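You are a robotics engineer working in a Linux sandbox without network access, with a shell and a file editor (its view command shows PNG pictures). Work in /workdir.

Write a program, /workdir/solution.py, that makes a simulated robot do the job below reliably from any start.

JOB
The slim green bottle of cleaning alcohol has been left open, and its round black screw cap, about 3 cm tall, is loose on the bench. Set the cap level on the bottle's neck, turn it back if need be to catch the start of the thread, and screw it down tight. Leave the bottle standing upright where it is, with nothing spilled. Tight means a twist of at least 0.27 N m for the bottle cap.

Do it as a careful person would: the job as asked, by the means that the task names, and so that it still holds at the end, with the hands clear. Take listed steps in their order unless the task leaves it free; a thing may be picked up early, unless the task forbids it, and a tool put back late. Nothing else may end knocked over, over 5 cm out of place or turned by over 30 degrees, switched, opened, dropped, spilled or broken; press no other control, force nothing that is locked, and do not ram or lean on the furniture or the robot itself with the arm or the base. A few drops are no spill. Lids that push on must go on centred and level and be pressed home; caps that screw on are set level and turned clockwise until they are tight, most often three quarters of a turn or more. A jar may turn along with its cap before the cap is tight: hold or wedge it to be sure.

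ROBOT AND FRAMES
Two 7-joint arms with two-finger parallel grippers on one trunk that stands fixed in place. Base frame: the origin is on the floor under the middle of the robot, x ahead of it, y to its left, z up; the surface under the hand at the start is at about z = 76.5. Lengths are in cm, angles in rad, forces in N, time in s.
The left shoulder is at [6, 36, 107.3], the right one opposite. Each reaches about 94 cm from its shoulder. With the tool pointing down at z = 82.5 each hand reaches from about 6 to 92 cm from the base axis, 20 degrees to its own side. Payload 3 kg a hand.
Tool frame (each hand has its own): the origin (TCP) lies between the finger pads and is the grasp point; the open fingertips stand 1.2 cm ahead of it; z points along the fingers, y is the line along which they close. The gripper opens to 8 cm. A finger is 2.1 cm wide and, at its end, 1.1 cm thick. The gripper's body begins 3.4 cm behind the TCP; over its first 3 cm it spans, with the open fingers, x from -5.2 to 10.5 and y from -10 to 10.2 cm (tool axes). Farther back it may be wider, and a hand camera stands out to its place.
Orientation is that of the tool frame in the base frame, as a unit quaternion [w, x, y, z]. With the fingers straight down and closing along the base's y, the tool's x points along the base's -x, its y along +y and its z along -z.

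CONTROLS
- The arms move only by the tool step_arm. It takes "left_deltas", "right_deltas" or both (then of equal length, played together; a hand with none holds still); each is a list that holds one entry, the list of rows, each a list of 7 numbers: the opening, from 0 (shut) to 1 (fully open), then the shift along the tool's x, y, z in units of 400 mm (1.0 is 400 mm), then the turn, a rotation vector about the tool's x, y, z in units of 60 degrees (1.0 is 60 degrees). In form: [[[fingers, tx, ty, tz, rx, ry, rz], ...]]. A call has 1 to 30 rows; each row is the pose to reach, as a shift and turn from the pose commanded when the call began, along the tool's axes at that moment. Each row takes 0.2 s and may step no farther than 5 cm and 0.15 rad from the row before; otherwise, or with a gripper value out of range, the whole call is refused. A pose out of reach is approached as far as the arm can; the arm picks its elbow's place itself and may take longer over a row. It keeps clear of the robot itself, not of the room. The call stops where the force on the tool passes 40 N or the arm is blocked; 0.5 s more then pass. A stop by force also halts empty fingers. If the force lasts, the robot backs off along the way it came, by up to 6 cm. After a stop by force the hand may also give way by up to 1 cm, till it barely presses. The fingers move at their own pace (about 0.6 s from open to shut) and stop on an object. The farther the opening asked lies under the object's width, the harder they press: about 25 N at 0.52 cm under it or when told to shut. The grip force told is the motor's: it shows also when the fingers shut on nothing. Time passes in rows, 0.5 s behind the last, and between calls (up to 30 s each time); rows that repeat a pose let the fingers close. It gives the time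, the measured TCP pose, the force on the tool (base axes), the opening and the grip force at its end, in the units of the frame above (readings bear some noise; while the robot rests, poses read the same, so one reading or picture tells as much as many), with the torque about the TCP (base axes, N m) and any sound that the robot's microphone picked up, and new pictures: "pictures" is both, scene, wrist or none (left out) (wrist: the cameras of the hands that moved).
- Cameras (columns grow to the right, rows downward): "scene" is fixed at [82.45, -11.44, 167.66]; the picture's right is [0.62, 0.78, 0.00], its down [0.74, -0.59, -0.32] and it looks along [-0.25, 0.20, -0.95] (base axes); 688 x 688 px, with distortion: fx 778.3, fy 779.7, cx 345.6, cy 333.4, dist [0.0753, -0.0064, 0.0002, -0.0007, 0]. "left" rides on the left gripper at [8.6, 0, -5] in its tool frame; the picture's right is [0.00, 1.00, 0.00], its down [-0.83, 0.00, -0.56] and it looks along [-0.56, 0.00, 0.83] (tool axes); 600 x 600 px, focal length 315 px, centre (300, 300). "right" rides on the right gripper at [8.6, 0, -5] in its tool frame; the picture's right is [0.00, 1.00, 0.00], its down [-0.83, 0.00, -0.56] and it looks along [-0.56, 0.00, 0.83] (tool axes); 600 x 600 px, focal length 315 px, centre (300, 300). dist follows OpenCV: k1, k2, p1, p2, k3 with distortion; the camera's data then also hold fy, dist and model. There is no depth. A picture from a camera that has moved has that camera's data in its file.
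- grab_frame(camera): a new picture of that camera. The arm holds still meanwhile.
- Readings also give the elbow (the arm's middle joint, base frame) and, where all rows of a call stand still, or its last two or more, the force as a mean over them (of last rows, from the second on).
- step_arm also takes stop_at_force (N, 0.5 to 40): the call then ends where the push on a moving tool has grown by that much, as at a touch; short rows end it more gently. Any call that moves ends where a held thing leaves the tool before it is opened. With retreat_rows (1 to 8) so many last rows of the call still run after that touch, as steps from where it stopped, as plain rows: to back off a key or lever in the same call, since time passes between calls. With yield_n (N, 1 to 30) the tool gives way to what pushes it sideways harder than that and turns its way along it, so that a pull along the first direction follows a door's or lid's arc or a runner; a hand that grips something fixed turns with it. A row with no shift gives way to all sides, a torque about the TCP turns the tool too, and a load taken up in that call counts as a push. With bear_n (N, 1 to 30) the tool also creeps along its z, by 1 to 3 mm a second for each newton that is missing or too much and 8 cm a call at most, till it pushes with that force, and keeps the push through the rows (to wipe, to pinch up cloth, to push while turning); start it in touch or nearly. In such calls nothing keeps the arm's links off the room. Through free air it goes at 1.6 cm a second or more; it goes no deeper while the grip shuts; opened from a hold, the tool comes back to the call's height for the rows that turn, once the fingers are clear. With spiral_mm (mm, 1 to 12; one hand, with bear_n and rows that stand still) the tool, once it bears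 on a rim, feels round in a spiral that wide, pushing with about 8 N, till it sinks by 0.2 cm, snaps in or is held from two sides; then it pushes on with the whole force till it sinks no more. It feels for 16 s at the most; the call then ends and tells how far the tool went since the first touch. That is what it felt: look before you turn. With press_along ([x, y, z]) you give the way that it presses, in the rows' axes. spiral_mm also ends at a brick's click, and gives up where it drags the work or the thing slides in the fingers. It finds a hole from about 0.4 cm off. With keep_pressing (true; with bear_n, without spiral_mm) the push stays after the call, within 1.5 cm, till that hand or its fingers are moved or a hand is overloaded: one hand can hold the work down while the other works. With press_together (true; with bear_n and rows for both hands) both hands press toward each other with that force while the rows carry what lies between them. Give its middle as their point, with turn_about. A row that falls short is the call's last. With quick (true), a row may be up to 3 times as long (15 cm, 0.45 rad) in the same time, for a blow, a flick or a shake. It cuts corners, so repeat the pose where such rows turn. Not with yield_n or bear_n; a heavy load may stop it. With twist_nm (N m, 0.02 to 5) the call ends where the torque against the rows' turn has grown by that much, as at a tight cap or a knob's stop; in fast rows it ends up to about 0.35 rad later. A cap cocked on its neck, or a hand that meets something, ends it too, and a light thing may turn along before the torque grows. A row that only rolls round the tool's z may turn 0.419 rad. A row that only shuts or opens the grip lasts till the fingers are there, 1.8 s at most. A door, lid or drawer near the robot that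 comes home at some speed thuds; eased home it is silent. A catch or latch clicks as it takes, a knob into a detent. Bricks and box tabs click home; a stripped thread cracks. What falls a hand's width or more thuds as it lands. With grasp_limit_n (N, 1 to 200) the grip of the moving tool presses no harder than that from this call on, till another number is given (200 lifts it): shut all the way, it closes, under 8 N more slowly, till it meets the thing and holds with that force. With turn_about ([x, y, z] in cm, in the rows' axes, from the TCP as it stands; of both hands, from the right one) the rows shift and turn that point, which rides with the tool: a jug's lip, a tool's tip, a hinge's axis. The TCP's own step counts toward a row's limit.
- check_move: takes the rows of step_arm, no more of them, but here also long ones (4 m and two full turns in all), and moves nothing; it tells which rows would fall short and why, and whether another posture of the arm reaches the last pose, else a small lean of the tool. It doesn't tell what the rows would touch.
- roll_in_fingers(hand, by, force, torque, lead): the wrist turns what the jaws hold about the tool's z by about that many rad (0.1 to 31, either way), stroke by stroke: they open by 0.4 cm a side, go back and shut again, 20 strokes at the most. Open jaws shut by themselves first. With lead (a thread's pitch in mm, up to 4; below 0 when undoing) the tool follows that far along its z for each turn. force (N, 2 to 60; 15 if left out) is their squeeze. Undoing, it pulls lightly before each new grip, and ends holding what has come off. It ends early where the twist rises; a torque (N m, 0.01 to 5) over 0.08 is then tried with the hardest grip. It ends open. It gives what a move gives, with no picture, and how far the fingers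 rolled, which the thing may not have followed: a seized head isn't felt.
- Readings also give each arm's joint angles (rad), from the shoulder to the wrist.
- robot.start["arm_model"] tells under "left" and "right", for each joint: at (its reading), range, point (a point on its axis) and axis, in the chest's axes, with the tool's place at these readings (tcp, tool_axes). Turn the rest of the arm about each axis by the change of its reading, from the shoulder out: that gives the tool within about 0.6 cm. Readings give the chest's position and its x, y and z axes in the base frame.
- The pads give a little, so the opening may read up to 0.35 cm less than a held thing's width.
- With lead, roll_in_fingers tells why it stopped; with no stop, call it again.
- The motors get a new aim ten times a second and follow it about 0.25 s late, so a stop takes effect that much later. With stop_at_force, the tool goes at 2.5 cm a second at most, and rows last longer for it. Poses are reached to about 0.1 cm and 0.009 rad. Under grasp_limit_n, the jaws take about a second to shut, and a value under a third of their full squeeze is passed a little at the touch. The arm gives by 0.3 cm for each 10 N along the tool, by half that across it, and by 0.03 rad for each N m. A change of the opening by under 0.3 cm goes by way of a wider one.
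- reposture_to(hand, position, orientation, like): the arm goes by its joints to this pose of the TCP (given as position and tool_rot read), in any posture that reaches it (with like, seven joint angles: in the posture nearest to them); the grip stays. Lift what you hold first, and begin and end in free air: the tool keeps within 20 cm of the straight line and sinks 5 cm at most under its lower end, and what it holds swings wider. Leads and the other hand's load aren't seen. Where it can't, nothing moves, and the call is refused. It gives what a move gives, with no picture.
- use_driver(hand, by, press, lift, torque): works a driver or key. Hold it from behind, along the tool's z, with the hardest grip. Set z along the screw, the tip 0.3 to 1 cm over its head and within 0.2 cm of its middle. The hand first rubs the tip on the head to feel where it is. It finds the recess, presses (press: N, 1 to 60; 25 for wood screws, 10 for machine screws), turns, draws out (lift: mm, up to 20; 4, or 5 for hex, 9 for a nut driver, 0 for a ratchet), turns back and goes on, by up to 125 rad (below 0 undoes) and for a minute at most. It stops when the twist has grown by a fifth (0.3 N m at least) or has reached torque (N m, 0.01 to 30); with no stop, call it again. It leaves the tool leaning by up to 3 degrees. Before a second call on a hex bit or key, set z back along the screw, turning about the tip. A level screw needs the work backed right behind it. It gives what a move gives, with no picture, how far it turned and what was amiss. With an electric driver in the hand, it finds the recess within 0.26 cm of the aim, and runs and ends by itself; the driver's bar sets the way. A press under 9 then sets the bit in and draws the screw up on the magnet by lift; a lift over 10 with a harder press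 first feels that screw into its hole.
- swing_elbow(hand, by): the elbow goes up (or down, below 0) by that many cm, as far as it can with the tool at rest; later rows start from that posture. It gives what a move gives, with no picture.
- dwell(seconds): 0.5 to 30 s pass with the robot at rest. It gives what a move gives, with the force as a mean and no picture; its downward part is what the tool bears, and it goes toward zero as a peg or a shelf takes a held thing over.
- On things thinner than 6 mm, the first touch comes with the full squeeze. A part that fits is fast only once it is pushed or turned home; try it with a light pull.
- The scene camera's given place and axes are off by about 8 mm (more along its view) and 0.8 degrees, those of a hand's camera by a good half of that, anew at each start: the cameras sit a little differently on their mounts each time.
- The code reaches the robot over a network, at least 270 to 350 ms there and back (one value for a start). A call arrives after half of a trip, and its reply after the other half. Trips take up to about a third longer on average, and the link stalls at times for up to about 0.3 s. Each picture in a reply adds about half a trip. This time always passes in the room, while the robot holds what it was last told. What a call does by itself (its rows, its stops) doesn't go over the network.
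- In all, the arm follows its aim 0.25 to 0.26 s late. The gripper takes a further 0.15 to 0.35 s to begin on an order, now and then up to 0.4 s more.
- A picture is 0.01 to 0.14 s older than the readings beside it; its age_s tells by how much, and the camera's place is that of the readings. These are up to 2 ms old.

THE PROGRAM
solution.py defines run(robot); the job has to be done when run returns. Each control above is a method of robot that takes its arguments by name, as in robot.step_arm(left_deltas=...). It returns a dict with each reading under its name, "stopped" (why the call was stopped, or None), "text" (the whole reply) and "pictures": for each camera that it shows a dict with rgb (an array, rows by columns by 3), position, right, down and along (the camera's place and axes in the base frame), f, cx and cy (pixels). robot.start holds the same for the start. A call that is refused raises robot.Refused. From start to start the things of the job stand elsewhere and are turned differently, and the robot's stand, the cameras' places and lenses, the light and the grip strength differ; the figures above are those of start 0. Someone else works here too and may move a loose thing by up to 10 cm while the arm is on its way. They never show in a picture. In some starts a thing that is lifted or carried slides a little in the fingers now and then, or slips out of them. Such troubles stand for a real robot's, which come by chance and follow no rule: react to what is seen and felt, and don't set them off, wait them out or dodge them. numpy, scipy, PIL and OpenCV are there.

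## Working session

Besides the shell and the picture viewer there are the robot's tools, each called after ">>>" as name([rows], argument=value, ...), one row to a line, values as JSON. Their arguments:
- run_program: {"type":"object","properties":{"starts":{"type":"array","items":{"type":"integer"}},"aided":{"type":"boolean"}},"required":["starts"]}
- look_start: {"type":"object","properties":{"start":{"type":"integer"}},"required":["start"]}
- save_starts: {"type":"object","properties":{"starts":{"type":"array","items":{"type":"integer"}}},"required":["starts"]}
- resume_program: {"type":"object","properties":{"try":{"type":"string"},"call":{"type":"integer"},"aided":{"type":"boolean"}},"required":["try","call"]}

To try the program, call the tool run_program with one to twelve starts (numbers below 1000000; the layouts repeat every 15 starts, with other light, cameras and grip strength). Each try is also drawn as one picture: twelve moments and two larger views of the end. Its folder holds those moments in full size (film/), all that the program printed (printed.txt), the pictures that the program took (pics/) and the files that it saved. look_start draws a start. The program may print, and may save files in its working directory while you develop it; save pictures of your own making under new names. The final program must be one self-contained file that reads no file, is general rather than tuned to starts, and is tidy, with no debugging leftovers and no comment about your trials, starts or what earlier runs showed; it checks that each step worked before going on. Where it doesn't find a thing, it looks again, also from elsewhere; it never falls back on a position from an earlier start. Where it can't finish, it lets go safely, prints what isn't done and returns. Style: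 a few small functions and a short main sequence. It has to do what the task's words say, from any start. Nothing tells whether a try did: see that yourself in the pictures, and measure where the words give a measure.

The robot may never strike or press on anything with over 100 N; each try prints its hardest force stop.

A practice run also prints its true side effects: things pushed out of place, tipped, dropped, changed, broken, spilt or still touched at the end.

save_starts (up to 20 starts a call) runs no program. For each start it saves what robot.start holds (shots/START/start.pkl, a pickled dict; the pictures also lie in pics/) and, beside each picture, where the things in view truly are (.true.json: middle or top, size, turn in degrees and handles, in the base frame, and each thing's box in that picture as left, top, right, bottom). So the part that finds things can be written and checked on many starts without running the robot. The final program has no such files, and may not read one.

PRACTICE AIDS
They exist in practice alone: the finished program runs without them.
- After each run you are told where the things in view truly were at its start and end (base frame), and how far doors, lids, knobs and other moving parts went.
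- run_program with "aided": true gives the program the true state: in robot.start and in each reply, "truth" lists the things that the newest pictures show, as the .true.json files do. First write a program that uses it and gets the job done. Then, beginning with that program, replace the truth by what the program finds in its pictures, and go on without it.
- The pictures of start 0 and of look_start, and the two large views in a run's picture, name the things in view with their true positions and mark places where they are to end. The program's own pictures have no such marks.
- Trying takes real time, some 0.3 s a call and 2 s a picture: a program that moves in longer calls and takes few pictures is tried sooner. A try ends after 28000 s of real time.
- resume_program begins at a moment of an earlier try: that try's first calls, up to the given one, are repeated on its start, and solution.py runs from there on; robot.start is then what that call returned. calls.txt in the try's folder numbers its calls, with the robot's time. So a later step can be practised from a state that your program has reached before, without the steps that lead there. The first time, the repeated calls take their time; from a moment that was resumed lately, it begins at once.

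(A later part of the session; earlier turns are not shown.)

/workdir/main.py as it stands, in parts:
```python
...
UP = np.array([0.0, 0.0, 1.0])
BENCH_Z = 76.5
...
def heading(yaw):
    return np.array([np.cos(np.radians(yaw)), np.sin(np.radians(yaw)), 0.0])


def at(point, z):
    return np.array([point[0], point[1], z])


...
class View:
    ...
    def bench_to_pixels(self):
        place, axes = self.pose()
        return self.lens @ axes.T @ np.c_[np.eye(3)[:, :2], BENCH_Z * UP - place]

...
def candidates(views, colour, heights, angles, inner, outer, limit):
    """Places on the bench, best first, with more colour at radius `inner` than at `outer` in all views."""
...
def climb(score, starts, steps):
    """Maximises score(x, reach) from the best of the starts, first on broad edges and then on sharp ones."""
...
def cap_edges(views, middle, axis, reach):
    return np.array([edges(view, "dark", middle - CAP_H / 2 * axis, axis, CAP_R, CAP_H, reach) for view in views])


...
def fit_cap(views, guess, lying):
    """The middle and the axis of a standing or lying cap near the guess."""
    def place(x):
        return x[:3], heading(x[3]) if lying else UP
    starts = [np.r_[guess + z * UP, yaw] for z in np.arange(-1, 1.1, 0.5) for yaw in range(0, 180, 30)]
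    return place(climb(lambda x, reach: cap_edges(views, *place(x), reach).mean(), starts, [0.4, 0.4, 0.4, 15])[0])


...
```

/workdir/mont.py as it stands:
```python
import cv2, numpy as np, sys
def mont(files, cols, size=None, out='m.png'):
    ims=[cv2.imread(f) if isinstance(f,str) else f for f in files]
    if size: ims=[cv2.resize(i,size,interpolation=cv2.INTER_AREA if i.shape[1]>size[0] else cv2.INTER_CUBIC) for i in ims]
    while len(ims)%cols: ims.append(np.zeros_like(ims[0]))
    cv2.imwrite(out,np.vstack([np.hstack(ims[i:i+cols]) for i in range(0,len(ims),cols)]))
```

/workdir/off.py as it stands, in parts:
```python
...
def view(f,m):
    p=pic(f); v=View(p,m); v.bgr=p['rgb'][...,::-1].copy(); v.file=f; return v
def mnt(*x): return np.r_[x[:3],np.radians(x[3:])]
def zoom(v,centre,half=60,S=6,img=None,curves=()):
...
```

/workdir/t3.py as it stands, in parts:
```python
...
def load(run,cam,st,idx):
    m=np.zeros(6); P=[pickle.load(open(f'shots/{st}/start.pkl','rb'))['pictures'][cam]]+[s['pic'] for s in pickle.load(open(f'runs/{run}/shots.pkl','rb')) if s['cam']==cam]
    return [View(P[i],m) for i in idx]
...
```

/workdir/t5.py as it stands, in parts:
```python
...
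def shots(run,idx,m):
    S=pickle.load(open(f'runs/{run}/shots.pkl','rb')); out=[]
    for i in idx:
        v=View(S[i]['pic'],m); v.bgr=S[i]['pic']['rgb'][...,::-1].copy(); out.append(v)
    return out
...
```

```bash
cd /workdir; cat off.py; echo -----; cat t5.py; echo ----; cat x1.py; echo ----; cat x2.py; ls; ls runs
```

```text
import json, glob, cv2, numpy as np, importlib, sys
import main as M
from main import *
from mont import mont
np.set_printoptions(precision=3,suppress=True,linewidth=170)
def pic(f):
    f=f.replace('.png','')
    d=json.load(open(f+'.json')); d['rgb']=cv2.imread(f+'.png')[...,::-1].copy(); return d
def view(f,m):
    p=pic(f); v=View(p,m); v.bgr=p['rgb'][...,::-1].copy(); v.file=f; return v
def mnt(*x): return np.r_[x[:3],np.radians(x[3:])]
def zoom(v,centre,half=60,S=6,img=None,curves=()):
    c=np.round(v.project(np.array(centre,float))).astype(int)
    im=v.bgr if img is None else img
    A=np.array([[S,0,S*(half-c[0])],[0,S,S*(half-c[1])]],float)
    z=cv2.warpAffine(im,A,(2*half*S,2*half*S),flags=cv2.INTER_CUBIC)
    for pts,col in curves:
        q=v.project(pts)@A[:,:2].T+A[:,2]
        for p in q: cv2.circle(z,tuple(np.round(p).astype(int)),1,col,-1)
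    return z
def gmap(v): return cv2.cvtColor(np.clip(128+400*v.maps['green'],0,255).astype(np.uint8),cv2.COLOR_GRAY2BGR)
-----
from off import *
import pickle,time
def steps_of(view, colour, end, axis, radius, length, reach):
    rim = end + ring(axis, radius)
    hull = cv2.convexHull(view.project(np.r_[rim, rim + length * axis]).astype(np.float32))[:, 0]
    hull = np.r_[hull, hull[:1]]
    way = np.r_[0, np.cumsum(np.linalg.norm(np.diff(hull, axis=0), axis=1))]
    points = np.transpose([np.interp(np.linspace(0, way[-1], 64, endpoint=False), way, c) for c in hull.T])
    outward = unit((np.roll(points, -1, 0) - np.roll(points, 1, 0))[:, ::-1] * [1, -1] + 1e-9)
    inside, outside = view.sample(colour, np.array([points - reach * outward, points + reach * outward]))
    return np.arcsinh(np.nan_to_num(inside - outside) / {"dark": 0.2, "green": 0.05}[colour])
def fitc(views,guess,lying):
    ax=lambda x: heading(x[3]) if lying else UP
    st=lambda x,r:[steps_of(v,'dark',x[:3]-1.5*ax(x),ax(x),CAP_R,CAP_H,r) for v in views]
    sc=lambda x,r:np.mean(st(x,r))
    starts=[np.r_[guess+z*UP,[a] if lying else []] for z in (-1,-.5,0,.5,1) for a in (range(0,180,30) if lying else [0])]
    x,q=climb(sc,starts,[.4,.4,.4,15][:3+lying])
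    S=np.array(st(x,1.3))
    return x,round(q,2),np.percentile(S,15,axis=1).mean().round(2),np.percentile(S,25).round(2),np.minimum(S,1).mean().round(2)
def shots(run,idx,m):
    S=pickle.load(open(f'runs/{run}/shots.pkl','rb')); out=[]
    for i in idx:
        v=View(S[i]['pic'],m); v.bgr=S[i]['pic']['rgb'][...,::-1].copy(); out.append(v)
    return out
if __name__=='__main__':
  L8=mnt(-0.03,-0.16,0.21,.04,.04,-.06); L4=mnt(-0.05,0.35,0.12,.66,.10,.05)
  sets={'016_8':shots('016_start8',range(5),L8),'016_4':shots('016_start4',range(5),L4),
   '020_8':[view(f'runs/020_start8/pics/{n}_left',L8) for n in ('020','023','025','028')],
   '020_4':[view(f'runs/020_start4/pics/{n}_left',L4) for n in ('020','023','025','028')],
   '019':shots('019_start8',range(2,8),L8)}
  for k,V in sets.items():
    print(k); t=time.time()
    G=candidates(V,"dark", [BENCH_Z, BENCH_Z + 1], range(0, 360, 30), 0.9, 2.4, 0.5)
    for g in G[:6]: print('  ',g,*fitc(V,g,False),' | ',*fitc(V,g,True))
    print(time.time()-t)
----


np.set_printoptions(precision=2, suppress=True, linewidth=170)
def tru(robot,tag,cam='left'):
    r=robot.grab_frame(camera=cam)
    print(tag,r.get('t'),[(o['name'][:10],o['centre'],o['yaw'],o.get('tilt')) for o in r['truth'] if o['name'] in('alcohol bottle','bottle cap')])
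----
def pos(robot):
    r=robot.grab_frame(camera='left')
    o=[o for o in r['truth'] if o['name']=='alcohol bottle'][0]; return np.array(o['centre']),o['yaw'],o['tilt']
def rows(robot,left,ws,**k):
    left.read(robot.step_arm(left_deltas=[[[w/8,0,0,0,0,0,0] for w in ws]],**k)); left.opening=ws[-1]
def run(robot):
    left=Hand(robot,'left'); left.opening=0; R={}
    for k in range(14):
      for style in 'PBD':
        rows(robot,left,[0]*6); w=left.width
        p=left.position.copy()
        if style=='B': rows(robot,left,list(np.arange(3.4,5.9,.1)))
        if style=='P': left.grip(5.8)
        if style=='D': left.grip(4.6); left.grip(5.8)
        c,y,t=pos(robot); R.setdefault(style,[]).append('%.1f'%(c-p)[1])
        left.go(at(c,86.6))
    for k in R: print(k,*R[k])
__pycache__
cal.py
cal2.py
cal3.py
cov.py
head.py
head2.py
lib.py
main.py
main_v1.py
mont.py
off.py
ov.py
ov2.py
pics
runs
shots
solution.py
start0
t1.py
t2.py
t3.py
t4.py
t5.py
tail.py
v
vis.py
x1.py
x2.py
002_start1
003_start1
004_start1
005_start1
006_start1
007_start1
008_start1
009_start1
010_start1
011_start8
012_start10
012_start11
012_start8
012_start9
013_start4
013_start8
014_start8
015_start8
016_start4
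016_start8
017_start8
018_start8
019_start8
020_start4
020_start8
021_start4
021_start8
022_start4
022_start8
023_start0
023_start1
023_start2
023_start3
023_start5
023_start6
024_start3
025_start3
026_start3
027_start3
028_start3
```

```bash
cd /workdir; ls runs/023_start5; ls runs/023_start5/pics | grep png | tr '\n' ' '; echo; head -c 3000 runs/023_start5/calls.txt; cat mont.py
```

```text
calls.txt
film
film.png
log.txt
pics
printed.txt
solution.py
000_left.png 000_right.png 000_scene.png 005_right.png 007_right.png 010_right.png 012_right.png 014_right.png 020_right.png 025_left.png 027_left.png 030_left.png 032_left.png 035_left.png 040_left.png 052_right.png 063_right.png 066_right.png 068_right.png 071_right.png 073_right.png 079_right.png 084_left.png 086_left.png 088_left.png 091_left.png 093_left.png 097_left.png 099_left.png 101_left.png 104_left.png 106_left.png 111_left.png 119_right.png 121_right.png 124_right.png 126_right.png 128_right.png 133_right.png 137_left.png 139_left.png 142_left.png 144_left.png 146_left.png 150_left.png 152_left.png 154_left.png 156_left.png 158_left.png 162_left.png 164_left.png 166_left.png 168_left.png 170_left.png 177_right.png 179_right.png 181_right.png 183_right.png 185_right.png 190_right.png 194_left.png 197_left.png 199_left.png 201_left.png 203_left.png 207_left.png 209_left.png 211_left.png 213_left.png 215_left.png 219_left.png 221_left.png 223_left.png 225_left.png 227_left.png 234_right.png 236_right.png 238_right.png 240_right.png 242_right.png 247_right.png 251_left.png 253_left.png 255_left.png 257_left.png 259_left.png 263_left.png 265_left.png 267_left.png 269_left.png 271_left.png 275_left.png 277_left.png 279_left.png 281_left.png 283_left.png 290_right.png 292_right.png 294_right.png 296_right.png 298_right.png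 302_right.png 307_left.png 309_left.png 311_left.png 313_left.png 315_left.png 319_left.png 321_left.png 323_left.png 325_left.png 327_left.png 331_left.png 333_left.png 335_left.png 337_left.png 339_left.png 
1 0.9 s step_arm
2 4.5 s step_arm
3 6.7 s step_arm
4 7.0 s grab_frame
5 9.5 s step_arm
6 9.8 s grab_frame
7 12.6 s step_arm
8 12.9 s grab_frame
9 15.2 s step_arm
10 15.5 s grab_frame
11 17.1 s step_arm
12 17.4 s grab_frame
13 21.6 s step_arm
14 23.6 s step_arm
15 28.4 s step_arm
16 28.6 s grab_frame
17 30.6 s step_arm
18 33.4 s step_arm
19 36.4 s step_arm
20 36.7 s grab_frame
21 39.4 s step_arm
22 39.7 s grab_frame
23 42.5 s step_arm
24 42.7 s grab_frame
25 45.6 s step_arm
26 45.9 s grab_frame
27 47.6 s step_arm
28 47.9 s grab_frame
29 53.4 s step_arm
30 54.4 s step_arm
31 56.5 s step_arm
32 56.8 s grab_frame
33 59.9 s step_arm
34 61.2 s step_arm
35 63.5 s step_arm
36 65.7 s step_arm
37 68.3 s step_arm
38 71.0 s step_arm
39 76.5 s step_arm
40 76.8 s grab_frame
41 79.2 s step_arm
42 80.2 s step_arm
43 81.6 s step_arm
44 83.1 s step_arm
45 85.9 s step_arm
46 87.1 s step_arm
47 91.1 s step_arm
48 93.9 s step_arm
49 94.2 s grab_frame
50 96.7 s step_arm
51 97.0 s grab_frame
52 99.8 s step_arm
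53 100.0 s grab_frame
54 102.5 s step_arm
55 102.8 s grab_frame
56 104.5 s step_arm
57 104.8 s grab_frame
58 108.6 s step_arm
59 110.5 s step_arm
60 115.3 s step_arm
61 115.6 s grab_frame
62 117.6 s step_arm
63 120.6 s step_arm
64 123.5 s step_arm
65 123.8 s grab_frame
66 126.6 s step_arm
67 126.9 s grab_frame
68 129.7 s step_arm
69 129.9 s grab_frame
70 132.8 s step_arm
71 133.1 s grab_frame
72 134.7 s step_arm
73 134.9 s grab_frame
74 166.9 s step_arm
75 167.9 s step_arm
76 168.2 s grab_frame
77 171.0 s step_arm
78 171.2 s grab_frame
79 174.0 s step_arm
80 174.3 s grab_frame
81 177.2 s step_arm
82 177.5 s grab_frame
83 179.3 s step_arm
84 179.6 s grab_frame
85 206.5 s step_arm
86 208.5 s step_arm
87 210.5 s step_arm
88 210.8 s grab_frame
89 213.4 s step_arm
90 214.4 s step_arm
91 215.4 s step_arm
92 217.8 s step_arm
93 221.6 s step_arm
94 224.4 s step_arm
95 224.6 s grab_frame
96 227.2 s step_arm
97 227.5 s grab_frame
98 230.2 s step_arm
99 230.5 s grab_frame
100 232.9 s step_arm
101 233.1 s grab_frame
102 234.7 s step_arm
103 235.0 s grab_frame
104 238.3 s step_arm
105 240.3 s step_arm
106 245.1 s step_arm
107 245.4 s grab_frame
108 247.3 s step_arm
109 250.1 s step_arm
110 253.1 s step_arm
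111 253.4 s grab_frame
112 256.2 s step_arm
113 256.5 s grab_frame
114 259.4 s step_arm
115 259.6 s grab_frame
116 262.4 s step_arm
117 262.7 s grab_frame
118 264.6 s step_arm
119 264.9 s grab_frame
120 287.3 s step_arm
121 288.3 s step_arm
122 288.6 s grab_frame
123 291.3 s step_arm
124 291.6 s grab_frame
125 294.4 s step_arm
126 294.7 s grab_frame
127 297.4 s step_arm
128 297.7 s grab_frame
129 299.6 s step_arm
130 299.9 s grab_frame
131 321.0 s step_arm
132 323.4 s step_arm
133 323.7 s grab_frame
134 326.6 s step_arm
135 326.8 s grab_frame
136 329.6 s step_arm
137 329.9 s grab_frame
138 332.8 s step_arm
139 333.1 s grab_frame
140 334.9 s step_arm
141 335.1 s grab_frame
142 357.6 s step_arm
143 358.6 s step_arm
144 359.6 s step_arm
145 362.9 s step_arm
146 365.7 s step_arimport cv2, numpy as np, sys
def mont(files, cols, size=None, out='m.png'):
    ims=[cv2.imread(f) if isinstance(f,str) else f for f in files]
    if size: ims=[cv2.resize(i,size,interpolation=cv2.INTER_AREA if i.shape[1]>size[0] else cv2.INTER_CUBIC) for i in ims]
    while len(ims)%cols: ims.append(np.zeros_like(ims[0]))
    cv2.imwrite(out,np.vstack([np.hstack(ims[i:i+cols]) for i in range(0,len(ims),cols)]))
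```

View /workdir/start0/pics/000_scene.png

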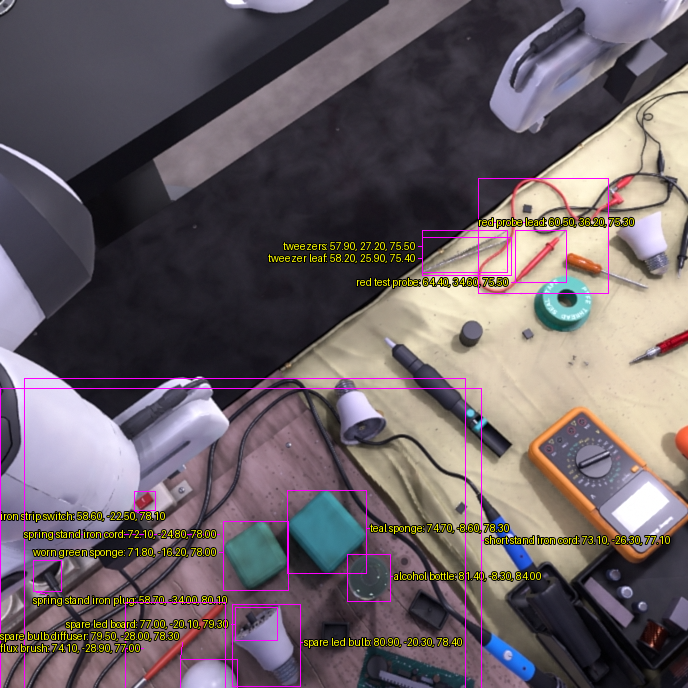

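```bash
cd /workdir; python -c "
from mont import mont
mont([f'runs/023_start5/pics/{n}_left.png' for n in ('025','027','030','084','086','088','091','093','111')],3,(500,500),'v/a.png')"; sed -n 1,200p runs/023_start5/log.txt | cut -c1-200 | sed -n 36,56p
```

```text
76.5 r [ 67.42 -19.76  89.04] [53. 45.  0.] w7.99 g0.0 F[ 0.  -0.6 -0.3] T[-0.01  0.02  0.03] J[-0.8  0.8  1.   2.2  0.2 -0.1 -1.2] oF[0.2, -0.2, -0.5]  
## fit_bottle [76.26 -8.01 91.47] 1.99
## fit_bottle [76.3  -8.04 91.97] 0.93
79.2 l [67.28  6.67 96.83] [-195.  -35.    0.] w0.01 g20.1 F[ 0.  -0.4 -0.2] T[ 0.03 -0.06  0.05] J[ 0.3  0.4  0.1  2.1 -0.8  0.2 -2.3] oF[0.1, 0.5, -1.5] stopped in row 7 (left hand): the held thing 
80.2 l [67.3   6.84 96.92] [-195.  -35.   -0.] w0.01 g20.0 F[-0.07 -0.04  0.07] T[0. 0. 0.] J[ 0.3  0.4  0.1  2.1 -0.8  0.2 -2.3] oF[-0.2, 0.3, -0.1]  
81.6 l [67.3   6.84 96.93] [-195.  -35.   -0.] w4.86 g0.0 F[0.11 0.21 0.08] T[0.01 0.   0.  ] J[ 0.3  0.4  0.1  2.1 -0.8  0.2 -2.3] oF[-0.1, 0.1, 0.1]  
83.1 r [ 67.47 -19.82  99.92] [53. 45.  0.] w7.99 g0.1 F[ 0.5 -0.6 -0.4] T[0.01 0.   0.04] J[-1.   0.6  1.3  2.3  0.2  0.1 -1.1] oF[0.6, 0.5, 0.4]  
85.9 r [ 56.02 -35.81 105.41] [ 0.  0. -0.] w7.99 g0.0 F[-0.4  0.3 -0.1] T[-0.02  0.   -0.04] J[-1.3 -0.4  1.2  2.2  0.4  1.1 -0.3] oF[-0.2, -0.2, -0.8]  
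87.1 l [67.4   6.85 99.96] [-195.  -35.   -0.] w4.86 g0.1 F[ 0.6 -0.5 -0.4] T[-0.02  0.01  0.  ] J[ 0.2  0.3  0.2  2.1 -0.7  0.2 -2.4] oF[0.3, 0.0, 0.3]  
91.1 l [ 55.88  36.03 105.48] [-90.   0.   0.] w4.86 g0.1 F[-0.1  0.2  0.9] T[ 0.04  0.   -0.01] J[ 0.  -0.1 -0.   2.3 -0.   1.  -1.6] oF[1.0, 0.0, -0.5]  
93.9 r [ 68.09 -11.67 107.87] [-29.  -0.  -0.] w7.99 g0.1 F[ 0.  -1.2 -0.3] T[ 0.05  0.01 -0.02] J[-1.9 -0.7  2.   1.5  0.6  1.4  0.5] oF[0.2, -0.2, 0.7]  
96.7 r [ 68.53 -11.3   99.24] [22. 19.  0.] w7.99 g0.1 F[-0.9 -0.7  0.3] T[ 0.   -0.02 -0.03] J[-1.9 -0.5  2.2  1.9  0.7  0.7 -0.5] oF[-0.1, -0.9, 0.6]  
99.8 r [ 68.2  -11.72 108.01] [81. -0.  1.] w7.99 g0.0 F[-0.2 -0.1  0.7] T[-0.02  0.04 -0.04] J[-2.1 -0.5  2.3  1.5  0.4  1.3 -1.3] oF[-0.6, -0.8, 0.1]  
102.5 r [ 68.25 -11.37  99.03] [ 36. -15.   0.] w7.99 g0.1 F[ 0.1  0.8 -0.6] T[ 0.02 -0.01  0.02] J[-2.1 -0.8  2.2  1.3  0.5  1.5 -0.5] oF[0.3, 0.0, -1.4]  
104.5 r [ 68.5  -11.2  107.93] [ 22. -15.  -0.] w7.99 g0.1 F[ 1.  -0.9 -0.1] T[0.04 0.01 0.03] J[-2.2 -0.8  2.2  1.1  0.5  1.8 -0.3] oF[0.4, -0.3, -0.1]  
## fit_bottle [76.26 -8.04 91.5 ] 1.45
108.6 r [ 68.78 -17.82 101.06] [58. 10.  0.] w7.99 g0.0 F[-0.3  1.2  0. ] T[-0.05 -0.03  0.05] J[-2.1 -0.5  2.2  1.8  0.6  1.  -1.1] oF[0.4, 0.3, 0.0]  
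110.5 r [ 67.23 -19.94  99.02] [53. 45.  0.] w7.99 g0.0 F[0.4 0.7 0. ] T[0.01 0.01 0.  ] J[-2.2 -0.3  2.4  2.1  1.5  0.6 -1.9] oF[0.1, 0.7, 0.3]  
115.3 r [ 67.39 -20.01  88.84] [53. 45.  0.] w7.99 g0.0 F[ 0.2  0.2 -0.3] T[-0.02  0.    0.01] J[-2.3 -0.5  2.4  2.1  1.8  0.7 -2.1] oF[0.1, -0.3, -0.5]  
## fit_bottle [76.23 -8.02 91.46] 2.01
## fit_bottle [76.26 -8.04 91.75] 0.93
```

View /workdir/v/a.png

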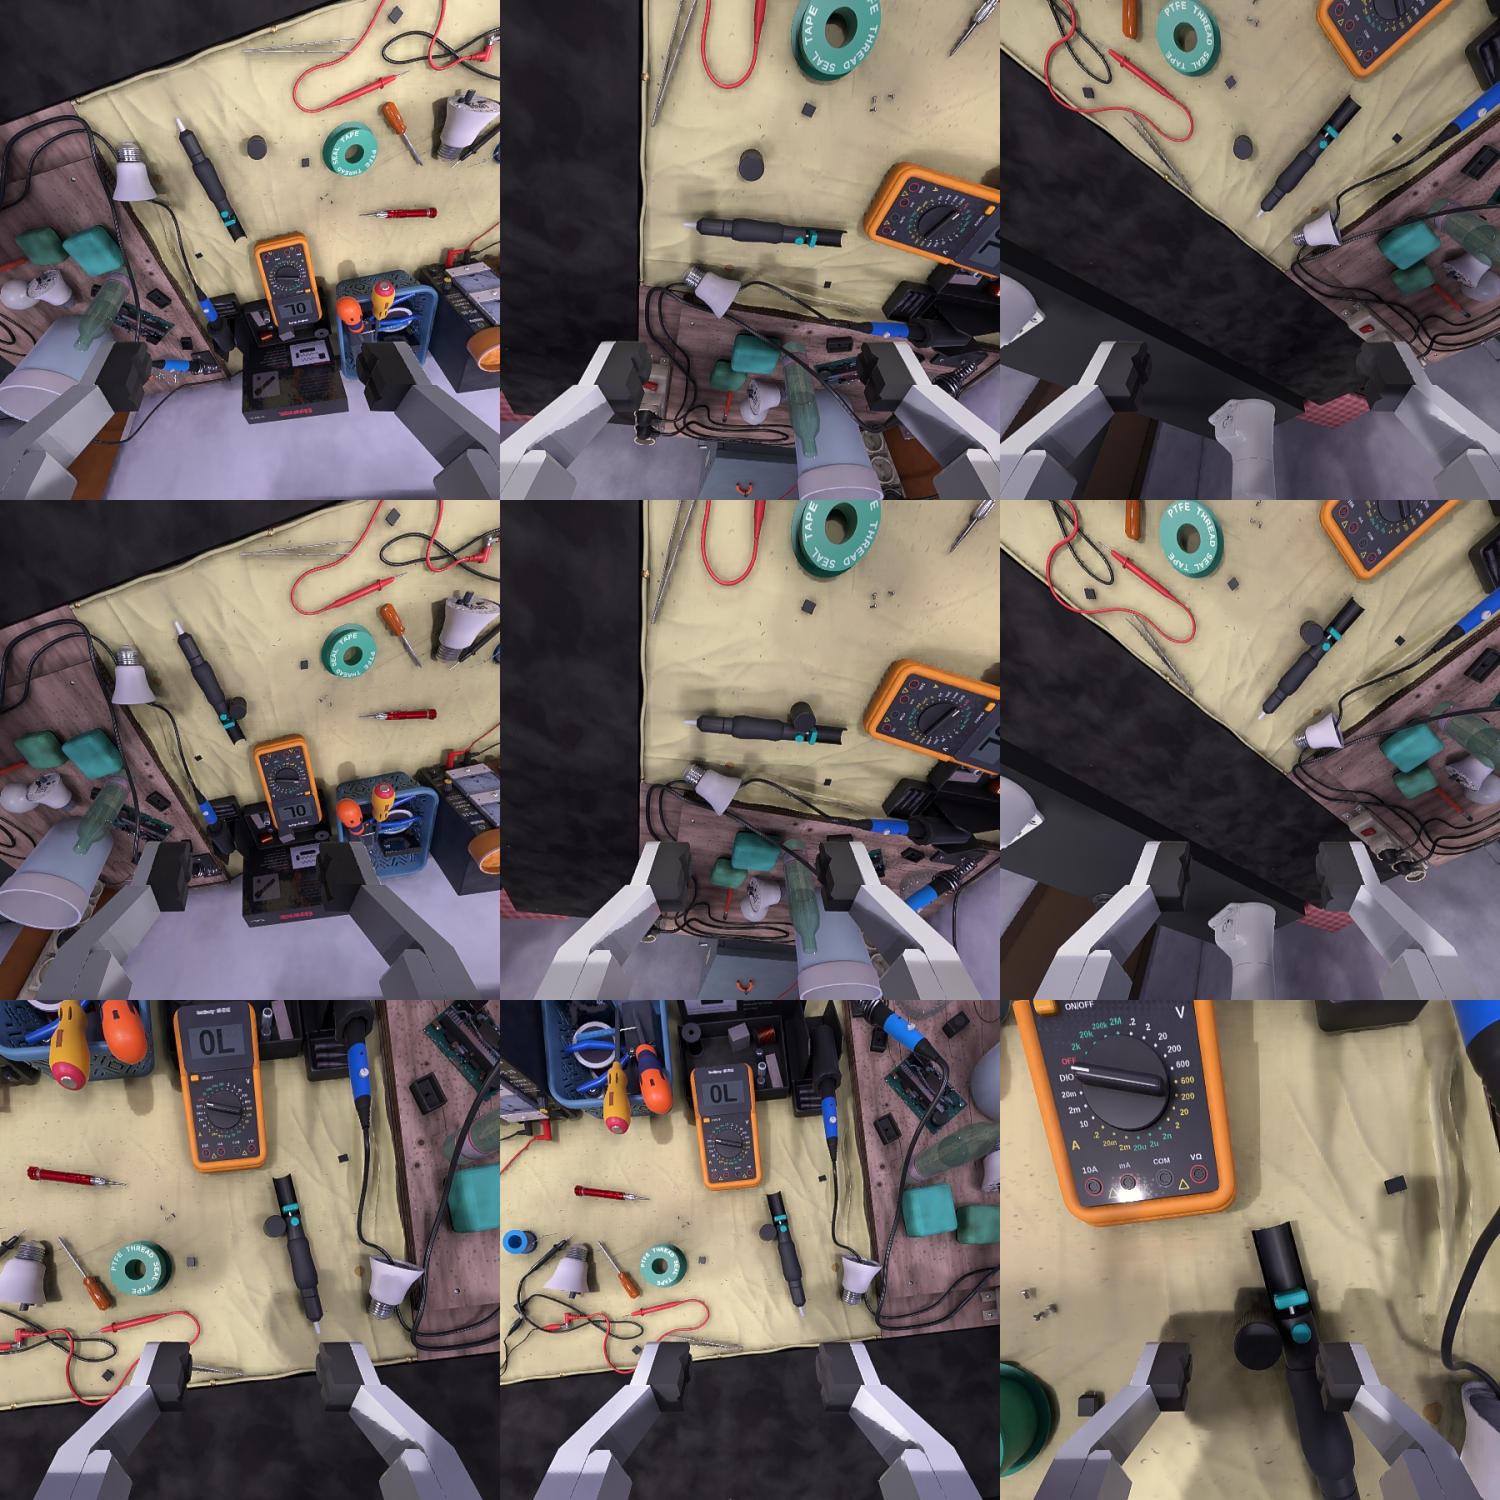

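```bash
cd /workdir; cat > t6.py <<'E'
from off import *
import time,copy
L=mnt(-0.3,-0.36,-0.02,-.31,.54,-.19)
def V(ns,m=L,run='023_start5',c='left'): return [view(f'runs/{run}/pics/{n:03d}_{c}',m) for n in ns]
A=V([25,27,30,32,35])
def warped(other,first):
    warp = other.bench_to_pixels() @ np.linalg.inv(first.bench_to_pixels())
    return cv2.warpPerspective(other.maps["dark"], warp, first.maps['dark'].shape[::-1], borderMode=cv2.BORDER_REPLICATE,flags=cv2.INTER_CUBIC | cv2.WARP_INVERSE_MAP)
for ns in ([84,86,88,91,93],[137,139,142,144,146],[194,197,199,201,203]):
    B=V(ns); D=[]
    for a,b in zip(A,B):
        d=copy.copy(b); d.maps={'dark':b.maps['dark']-warped(a,b)}; D.append(d)
    G=candidates(D,"dark", [BENCH_Z, BENCH_Z + 1], range(0, 360, 30), 0.9, 2.4, 0.5)
    for g in G[:4]:
        for ly in (0,1):
            m,ax=fit_cap(D,g,ly); E=cap_edges(D,m,ax,1.3); F=cap_edges(B,m,ax,1.3)
            print(g,ly,m,ax[:2],E.mean().round(2),np.median(E,axis=1).round(1),F.mean().round(2),np.median(F,axis=1).round(1))
    if ns[0]==84:
        mont([cv2.cvtColor(np.clip(128+100*d.maps['dark'],0,255).astype(np.uint8),cv2.COLOR_GRAY2BGR) for d in D]+[zoom(B[0],[69.4,15.4,76.5],40,6)],3,(450,450),'v/a.png')
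E
python t6.py
```

```text
[69.5 15.5 77. ] 0 [69.464 15.358 75.373] [0. 0.] 0.94 [0.7 0.5 1.1 1.3 1.4] 0.59 [0.4 0.3 0.6 0.9 1.5]
[69.5 15.5 77. ] 1 [69.635 15.207 75.371] [0.991 0.133] 0.95 [1.6 1.3 0.9 0.7 0.5] 0.32 [0.5 0.2 0.2 0.2 0.2]
[49.5 45.  77. ] 0 [48.544 46.565 74.573] [0. 0.] 0.42 [0.  0.  0.  1.9 0.3] 0.12 [ 0.  0.  0. -0. -0.]
[49.5 45.  77. ] 1 [48.653 46.361 74.968] [-0.537  0.843] 0.43 [0.  0.  0.  2.  0.3] 0.1 [ 0.  0.  0. -0. -0.]
[53. 31. 77.] 0 [52.599 31.158 75.441] [0. 0.] 0.37 [0.  0.  0.  0.6 0.2] 0.09 [-0.  0.  0. -0.  0.]
[53. 31. 77.] 1 [52.912 30.808 77.164] [0.081 0.997] 0.56 [-0.   0.   0.   1.3  1.7] -0.11 [ 0.   0.  -1.1 -0.   0.1]
[51.  40.5 77. ] 0 [51.727 38.544 79.232] [0. 0.] 0.28 [ 0.   0.  -0.   0.6  0.3] 0.29 [0.  0.  0.1 0.5 0.1]
[51.  40.5 77. ] 1 [50.709 40.257 76.345] [0.147 0.989] 0.27 [0.  0.  0.  0.3 0.6] 0.31 [0.  0.  0.2 0.2 0.5]
[69.  15.5 77. ] 0 [69.366 15.108 76.446] [0. 0.] 1.02 [1.6 1.6 1.1 1.2 1.4] 0.93 [1.6 1.6 1.1 1.3 1.4]
[69.  15.5 77. ] 1 [69.153 15.068 75.578] [0.739 0.673] 0.89 [0.8 1.  0.4 0.9 1. ] 0.75 [0.8 0.9 0.3 0.8 1. ]
[49.5 45.  77. ] 0 [48.461 46.71  74.426] [0. 0.] 0.43 [0.  0.  0.  1.9 0.3] 0.12 [ 0.  0.  0. -0. -0.]
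[49.5 45.  77. ] 1 [48.391 46.817 74.474] [-0.551  0.834] 0.43 [0.  0.  0.  2.  0.2] 0.1 [ 0.   0.   0.  -0.1 -0.1]
[53.  31.5 77. ] 0 [51.918 32.142 73.988] [0. 0.] 0.35 [0.  0.  0.  0.4 0.1] -0.03 [-0.  0.  0. -0. -0.]
[53.  31.5 77. ] 1 [52.901 30.472 77.199] [0.056 0.998] 0.61 [0.  0.  0.  1.5 1.7] 0.04 [-0.   0.  -1.1 -0.1  0.4]
[50. 39. 77.] 0 [49.575 39.841 77.049] [0. 0.] 0.29 [ 0.   0.  -0.   0.   1.1] 0.36 [0.  0.  0.  0.  1.1]
[50. 39. 77.] 1 [49.259 40.355 76.646] [-0.591  0.806] 0.31 [ 0.   0.  -0.   0.   1.4] 0.33 [ 0.   0.  -0.  -0.   1.3]
[69.  15.5 77. ] 0 [69.482 15.311 75.257] [0. 0.] 1.0 [0.9 0.5 0.9 1.5 1.4] 0.62 [0.4 0.3 0.4 1.1 1.4]
[69.  15.5 77. ] 1 [69.422 14.75  75.317] [0.14 0.99] 1.02 [1.2 0.9 0.8 1.1 1.3] 1.03 [1.3 1.  1.2 1.3 1.4]
[49.5 45.  77. ] 0 [48.302 46.964 74.066] [0. 0.] 0.43 [0.  0.  0.  2.  0.2] 0.11 [ 0.   0.   0.  -0.1 -0.1]
[49.5 45.  77. ] 1 [48.522 46.607 74.694] [-0.542  0.84 ] 0.44 [0.  0.  0.  2.  0.3] 0.1 [ 0.   0.   0.  -0.  -0.1]
[53. 31. 77.] 0 [53.081 30.798 76.433] [0. 0.] 0.38 [0.  0.  0.  0.9 0.2] 0.06 [ 0.  0. -0. -0.  0.]
[53. 31. 77.] 1 [52.523 31.087 76.376] [0.097 0.995] 0.58 [0.  0.  0.  1.4 1.2] -0.2 [-0.   0.  -0.5 -0.  -0.1]
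[50.5 41.  77. ] 0 [50.423 40.695 77.104] [0. 0.] 0.1 [ 0.   0.  -0.   0.   0.2] 0.09 [ 0.   0.  -0.1  0.   0.1]
[50.5 41.  77. ] 1 [50.758 40.23  76.479] [0.252 0.968] 0.33 [0.  0.  0.  0.7 0.8] 0.37 [0.  0.  0.3 0.7 0.6]
```

View /workdir/v/a.png

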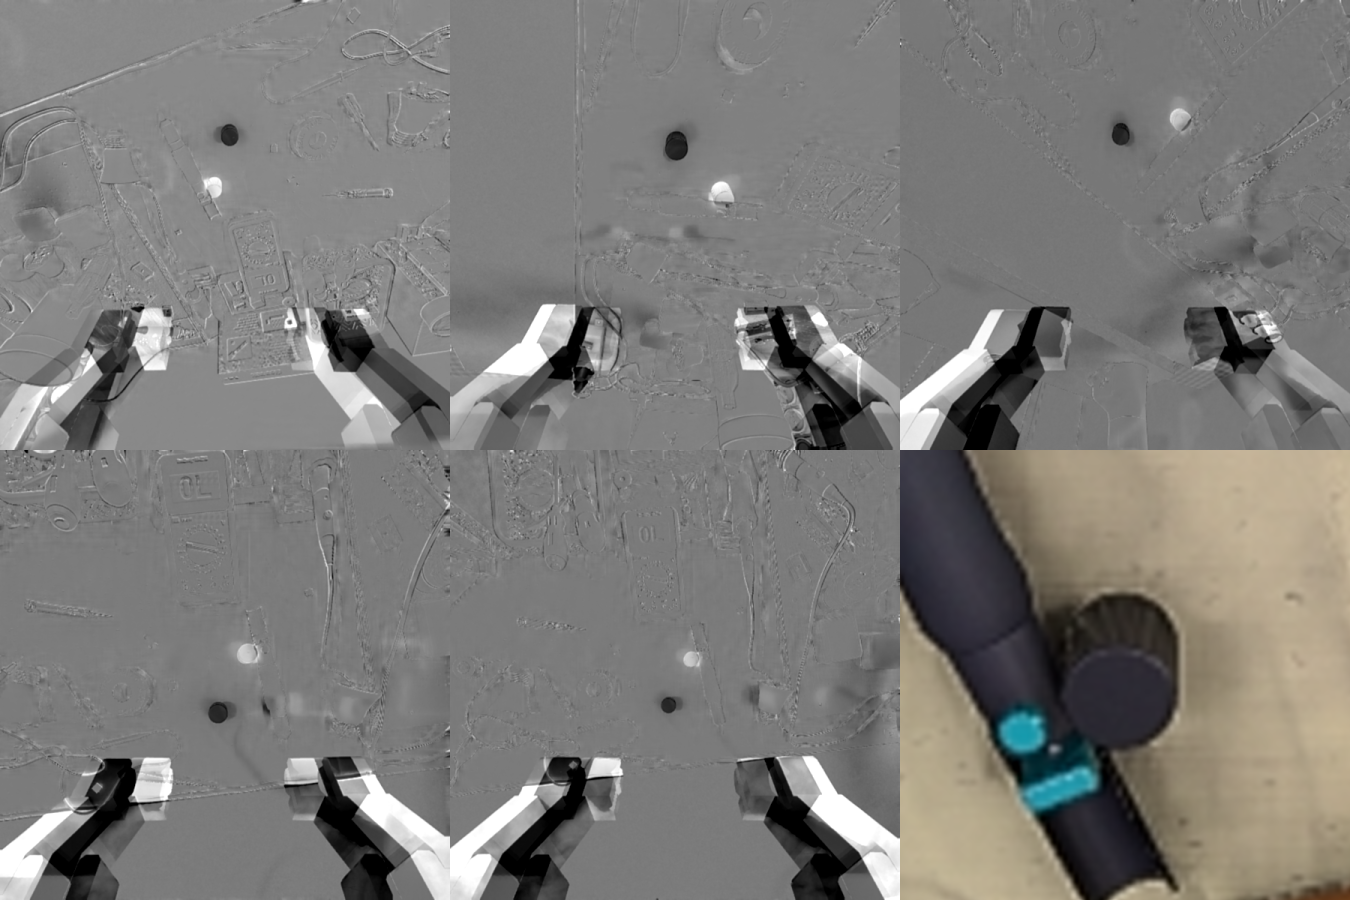

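```bash
cd /workdir; cat > t7.py <<'E'
from off import *
import time,copy
from scipy.optimize import differential_evolution
L=mnt(-0.3,-0.36,-0.02,-.31,.54,-.19)
def V(ns,m=L,run='023_start5',c='left'): return [view(f'runs/{run}/pics/{n:03d}_{c}',m) for n in ns]
def warped(other,first):
    warp = other.bench_to_pixels() @ np.linalg.inv(first.bench_to_pixels())
    return cv2.warpPerspective(other.maps["dark"], warp, first.maps['dark'].shape[::-1], borderMode=cv2.BORDER_REPLICATE,flags=cv2.INTER_CUBIC | cv2.WARP_INVERSE_MAP)
def diffs(A,B):
    D=[]
    for a,b in zip(A,B):
        d=copy.copy(b); d.maps={'dark':b.maps['dark']-warped(a,b)}; D.append(d)
    return D
def both(B,D,m,ax,r): return np.minimum(cap_edges(B,m,ax,r),cap_edges(D,m,ax,r))
def fit(B,D,g,lying,seed=0,comb=both):
    place=lambda x:(x[:3],heading(x[3]) if lying else UP)
    sc=lambda x,r: comb(B,D,*place(x),r).mean()
    rng=np.random.default_rng(seed)
    starts=np.c_[g+rng.uniform(-1,1,(150,3))*[.7,.7,1.5],rng.uniform(0,180,150)]
    x,q=climb(sc,starts,[.4,.4,.4,15])
    return place(x),q
if __name__=='__main__':
  A=V([25,27,30,32,35])
  for ns in ([84,86,88,91,93],[137,139,142,144,146],[194,197,199,201,203]):
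    B=V(ns); D=diffs(A,B)
    g=candidates(D,"dark", [BENCH_Z, BENCH_Z + 1], range(0, 360, 30), 0.9, 2.4, 0.5)[0]
    for ly in (0,1):
      for seed in (0,1):
            t=time.time();(m,ax),q=fit(B,D,g,ly,seed); E=both(B,D,m,ax,1.3)
            print(g,ly,m,ax[:2],round(q,2),np.median(E,axis=1).round(1),round(time.time()-t,1))
    for z in (75.4,76,76.45,77):
        f=lambda x:-both(B,D,at(x,z),UP,1.3).mean(); r=minimize(f,[69.37,15.1],method='Nelder-Mead',options=dict(initial_simplex=[[69.3,15.1],[69.5,15.1],[69.4,15.4]]));print('   ',z,r.x,round(-r.fun,2))
E
python t7.py; grep -i -A3 "cap" runs/023_start5/printed.txt | tail -5 | cut -c1-300
```

```text
[69.5 15.5 77. ] 0 [69.38  15.084 76.295] [0. 0.] 0.77 [1.  1.7 1.3 1.  1.1] 3.2
[69.5 15.5 77. ] 0 [69.38  15.083 76.293] [0. 0.] 0.77 [1.  1.7 1.3 1.  1.1] 3.1
[69.5 15.5 77. ] 1 [69.454 14.748 75.348] [-0.032  0.999] 0.92 [0.8 0.7 0.9 0.8 1.1] 2.9
[69.5 15.5 77. ] 1 [69.476 14.703 75.221] [0.003 1.   ] 0.93 [1.  0.7 0.9 0.8 1.1] 2.4
    75.4 [69.453 15.36 ] 0.55
    76 [69.432 15.018] 0.73
    76.45 [69.356 15.12 ] 0.76
    77 [69.285 15.305] 0.6
[69.  15.5 77. ] 0 [69.372 15.092 76.377] [0. 0.] 0.8 [1.6 1.6 1.1 1.1 1.3] 2.4
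[69.  15.5 77. ] 0 [69.372 15.093 76.377] [0. 0.] 0.8 [1.6 1.6 1.1 1.1 1.3] 2.5
[69.  15.5 77. ] 1 [69.446 14.758 75.271] [0.07  0.998] 0.85 [1.  0.8 0.8 0.9 1.1] 3.0
[69.  15.5 77. ] 1 [69.423 14.763 75.312] [0.105 0.995] 0.85 [1.  0.8 0.8 0.9 1.1] 2.8
    75.4 [69.462 15.331] 0.57
    76 [69.418 15.024] 0.75
    76.45 [69.365 15.11 ] 0.8
    77 [69.26  15.193] 0.65
[69.  15.5 77. ] 0 [69.383 15.088 76.374] [0. 0.] 0.75 [1.5 1.5 1.3 1.  1.4] 2.5
[69.  15.5 77. ] 0 [69.383 15.091 76.378] [0. 0.] 0.75 [1.5 1.5 1.3 1.  1.4] 2.3
[69.  15.5 77. ] 1 [69.443 14.719 75.211] [0.117 0.993] 0.86 [1.  0.7 0.8 0.9 1.2] 2.5
[69.  15.5 77. ] 1 [69.441 14.722 75.219] [0.117 0.993] 0.86 [0.9 0.7 0.8 0.9 1.2] 2.3
    75.4 [69.464 15.31 ] 0.59
    76 [69.433 15.012] 0.72
    76.45 [69.375 15.107] 0.75
    77 [69.286 15.253] 0.6
Trouble: the cap is not to be seen.
Trouble: the cap is not to be seen.
Not done: the cap is not screwed on tight.
cal [-0.35  0.45  0.19] [ 0.58 -0.03 -0.09] | B [76.27 -8.02 91.51] 1.43 | B [76.25 -8.   91.46] 1.92 | B [76.27 -8.01 92.17] 0.94 | cal [-0.3  -0.36 -0.02] [-0.31  0.54 -0.19] | cap [62.03 19.99 76.19]  1.60 | open -0.07 med 1.95 | B [76.26 -8.01 91.47] 1.99 | B [76.3  -8.04 91.97] 0.93 | B [76.26 
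maxF 2 grip 26.3 ['79.2 l [stopped in row 7 (left hand): the held thing left the tool; the commanded pose is now the ', '213.4 l stopped in row 5 (left hand): the force on the tool changed by as much as was asked; the c']
```

```bash
cd /workdir; python - <<'E'
import pickle,json
S=pickle.load(open('runs/019_start8/shots.pkl','rb'))
print(S[3].keys())
for s in S[:8]:
    print([o for o in s.get('truth',[]) if 'cap' in o['name']])
d=json.load(open('shots/5/pics/000_scene.true.json')) if False else None
import glob
f=glob.glob('shots/5/**/*scene.true.json',recursive=True)[0]; d=json.load(open(f))
d=d if isinstance(d,list) else list(d.values())[0]
for o in d: print(o['name'],o.get('centre'),o.get('size'))
E
cat head2.py | head -40
```

```text
dict_keys(['tag', 'cam', 'pic', 'state', 'truth'])
[{'name': 'bottle cap', 'centre': [64.6, 25.1, 76.3], 'size': [2.5, 2.5, 3.0], 'yaw': -93.0, 'tilt': 90, 'foot_top_z': [74.9, 77.6]}]
[{'name': 'bottle cap', 'centre': [64.6, 25.1, 76.3], 'size': [2.5, 2.5, 3.0], 'yaw': -93.0, 'tilt': 90, 'foot_top_z': [74.9, 77.6]}]
[{'name': 'bottle cap', 'centre': [64.6, 25.1, 76.3], 'size': [2.5, 2.5, 3.0], 'yaw': -93.0, 'tilt': 90, 'foot_top_z': [74.9, 77.6]}]
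[{'name': 'bottle cap', 'centre': [64.6, 25.1, 76.3], 'size': [2.5, 2.5, 3.0], 'yaw': -93.0, 'tilt': 90, 'foot_top_z': [74.9, 77.6]}]
[{'name': 'bottle cap', 'centre': [64.6, 25.1, 76.3], 'size': [2.5, 2.5, 3.0], 'yaw': -93.0, 'tilt': 90, 'foot_top_z': [74.9, 77.6]}]
[{'name': 'bottle cap', 'centre': [64.6, 25.1, 76.3], 'size': [2.5, 2.5, 3.0], 'yaw': -93.0, 'tilt': 90, 'foot_top_z': [74.9, 77.6]}]
[{'name': 'bottle cap', 'centre': [64.6, 25.1, 76.3], 'size': [2.5, 2.5, 3.0], 'yaw': -93.0, 'tilt': 90, 'foot_top_z': [74.9, 77.6]}]
[{'name': 'bottle cap', 'centre': [64.6, 25.1, 76.3], 'size': [2.5, 2.5, 3.0], 'yaw': -93.0, 'tilt': 90, 'foot_top_z': [74.9, 77.6]}]
import sys; sys.path.insert(0,'/workdir')
from lib import *
def azi(h,p): return np.degrees(np.arctan2(p[1]-(36 if h=='left' else -36),p[0]-6))
def hd(a): return np.array([np.cos(np.radians(a)),np.sin(np.radians(a)),0])
def at(p,z): return np.array([p[0],p[1],z])
class B2(Bot):
    quiet=False
    def move(s,h,p,R=None,op=None,step=3.,turn=.12,**kw):
        R=R or s.pose(h)[1]; op=s.open[h] if op is None else op
        while True:
            rows=s.rows(h,p,R,op,step,turn)
            rep=s.step(h,rows[:30],**kw)
            if len(rows)<=30 or rep['stopped']: break
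        q,Q=s.pose(h); bad=np.linalg.norm(q-p)>.5 or rep['stopped'] or np.linalg.norm(rep[h+'_contact_force'])>3
        if bad or not s.quiet: print(h[0],np.round(p,1),np.round(rep[h+'_joint angles'],1),*(('BAD',np.round(q-p,1),rep[h+'_contact_force'],(rep['stopped'] or '')[:80],[l[60:] for l in rep['text'].split('\n') if 'out of reach' in l]) if bad else ()))
        if bad and np.linalg.norm(q-p)>1.5: s.save(); raise SystemError('bad')
        return rep
def nudge(b,h,ds,op=None,**kw):
    R=b.pose(h)[1]; op=b.open[h] if op is None else op
    return b.step(h,[[op,*(R.inv().apply(d)/40),0,0,0] for d in ds],**kw)
def tr(b,tag,cam='right'):
    b.look(cam,tag); c=b.truth('bottle cap'); o=b.truth('alcohol bottle')
    print('   ',tag,'t',b.last['t'],'cap',c and (c['centre'],c['yaw'],c['tilt']),'bot',o and (o['centre'],o['yaw'],o['tilt']))Traceback (most recent call last):
  File "<stdin>", line 10, in <module>
TypeError: 'float' object is not iterable
```

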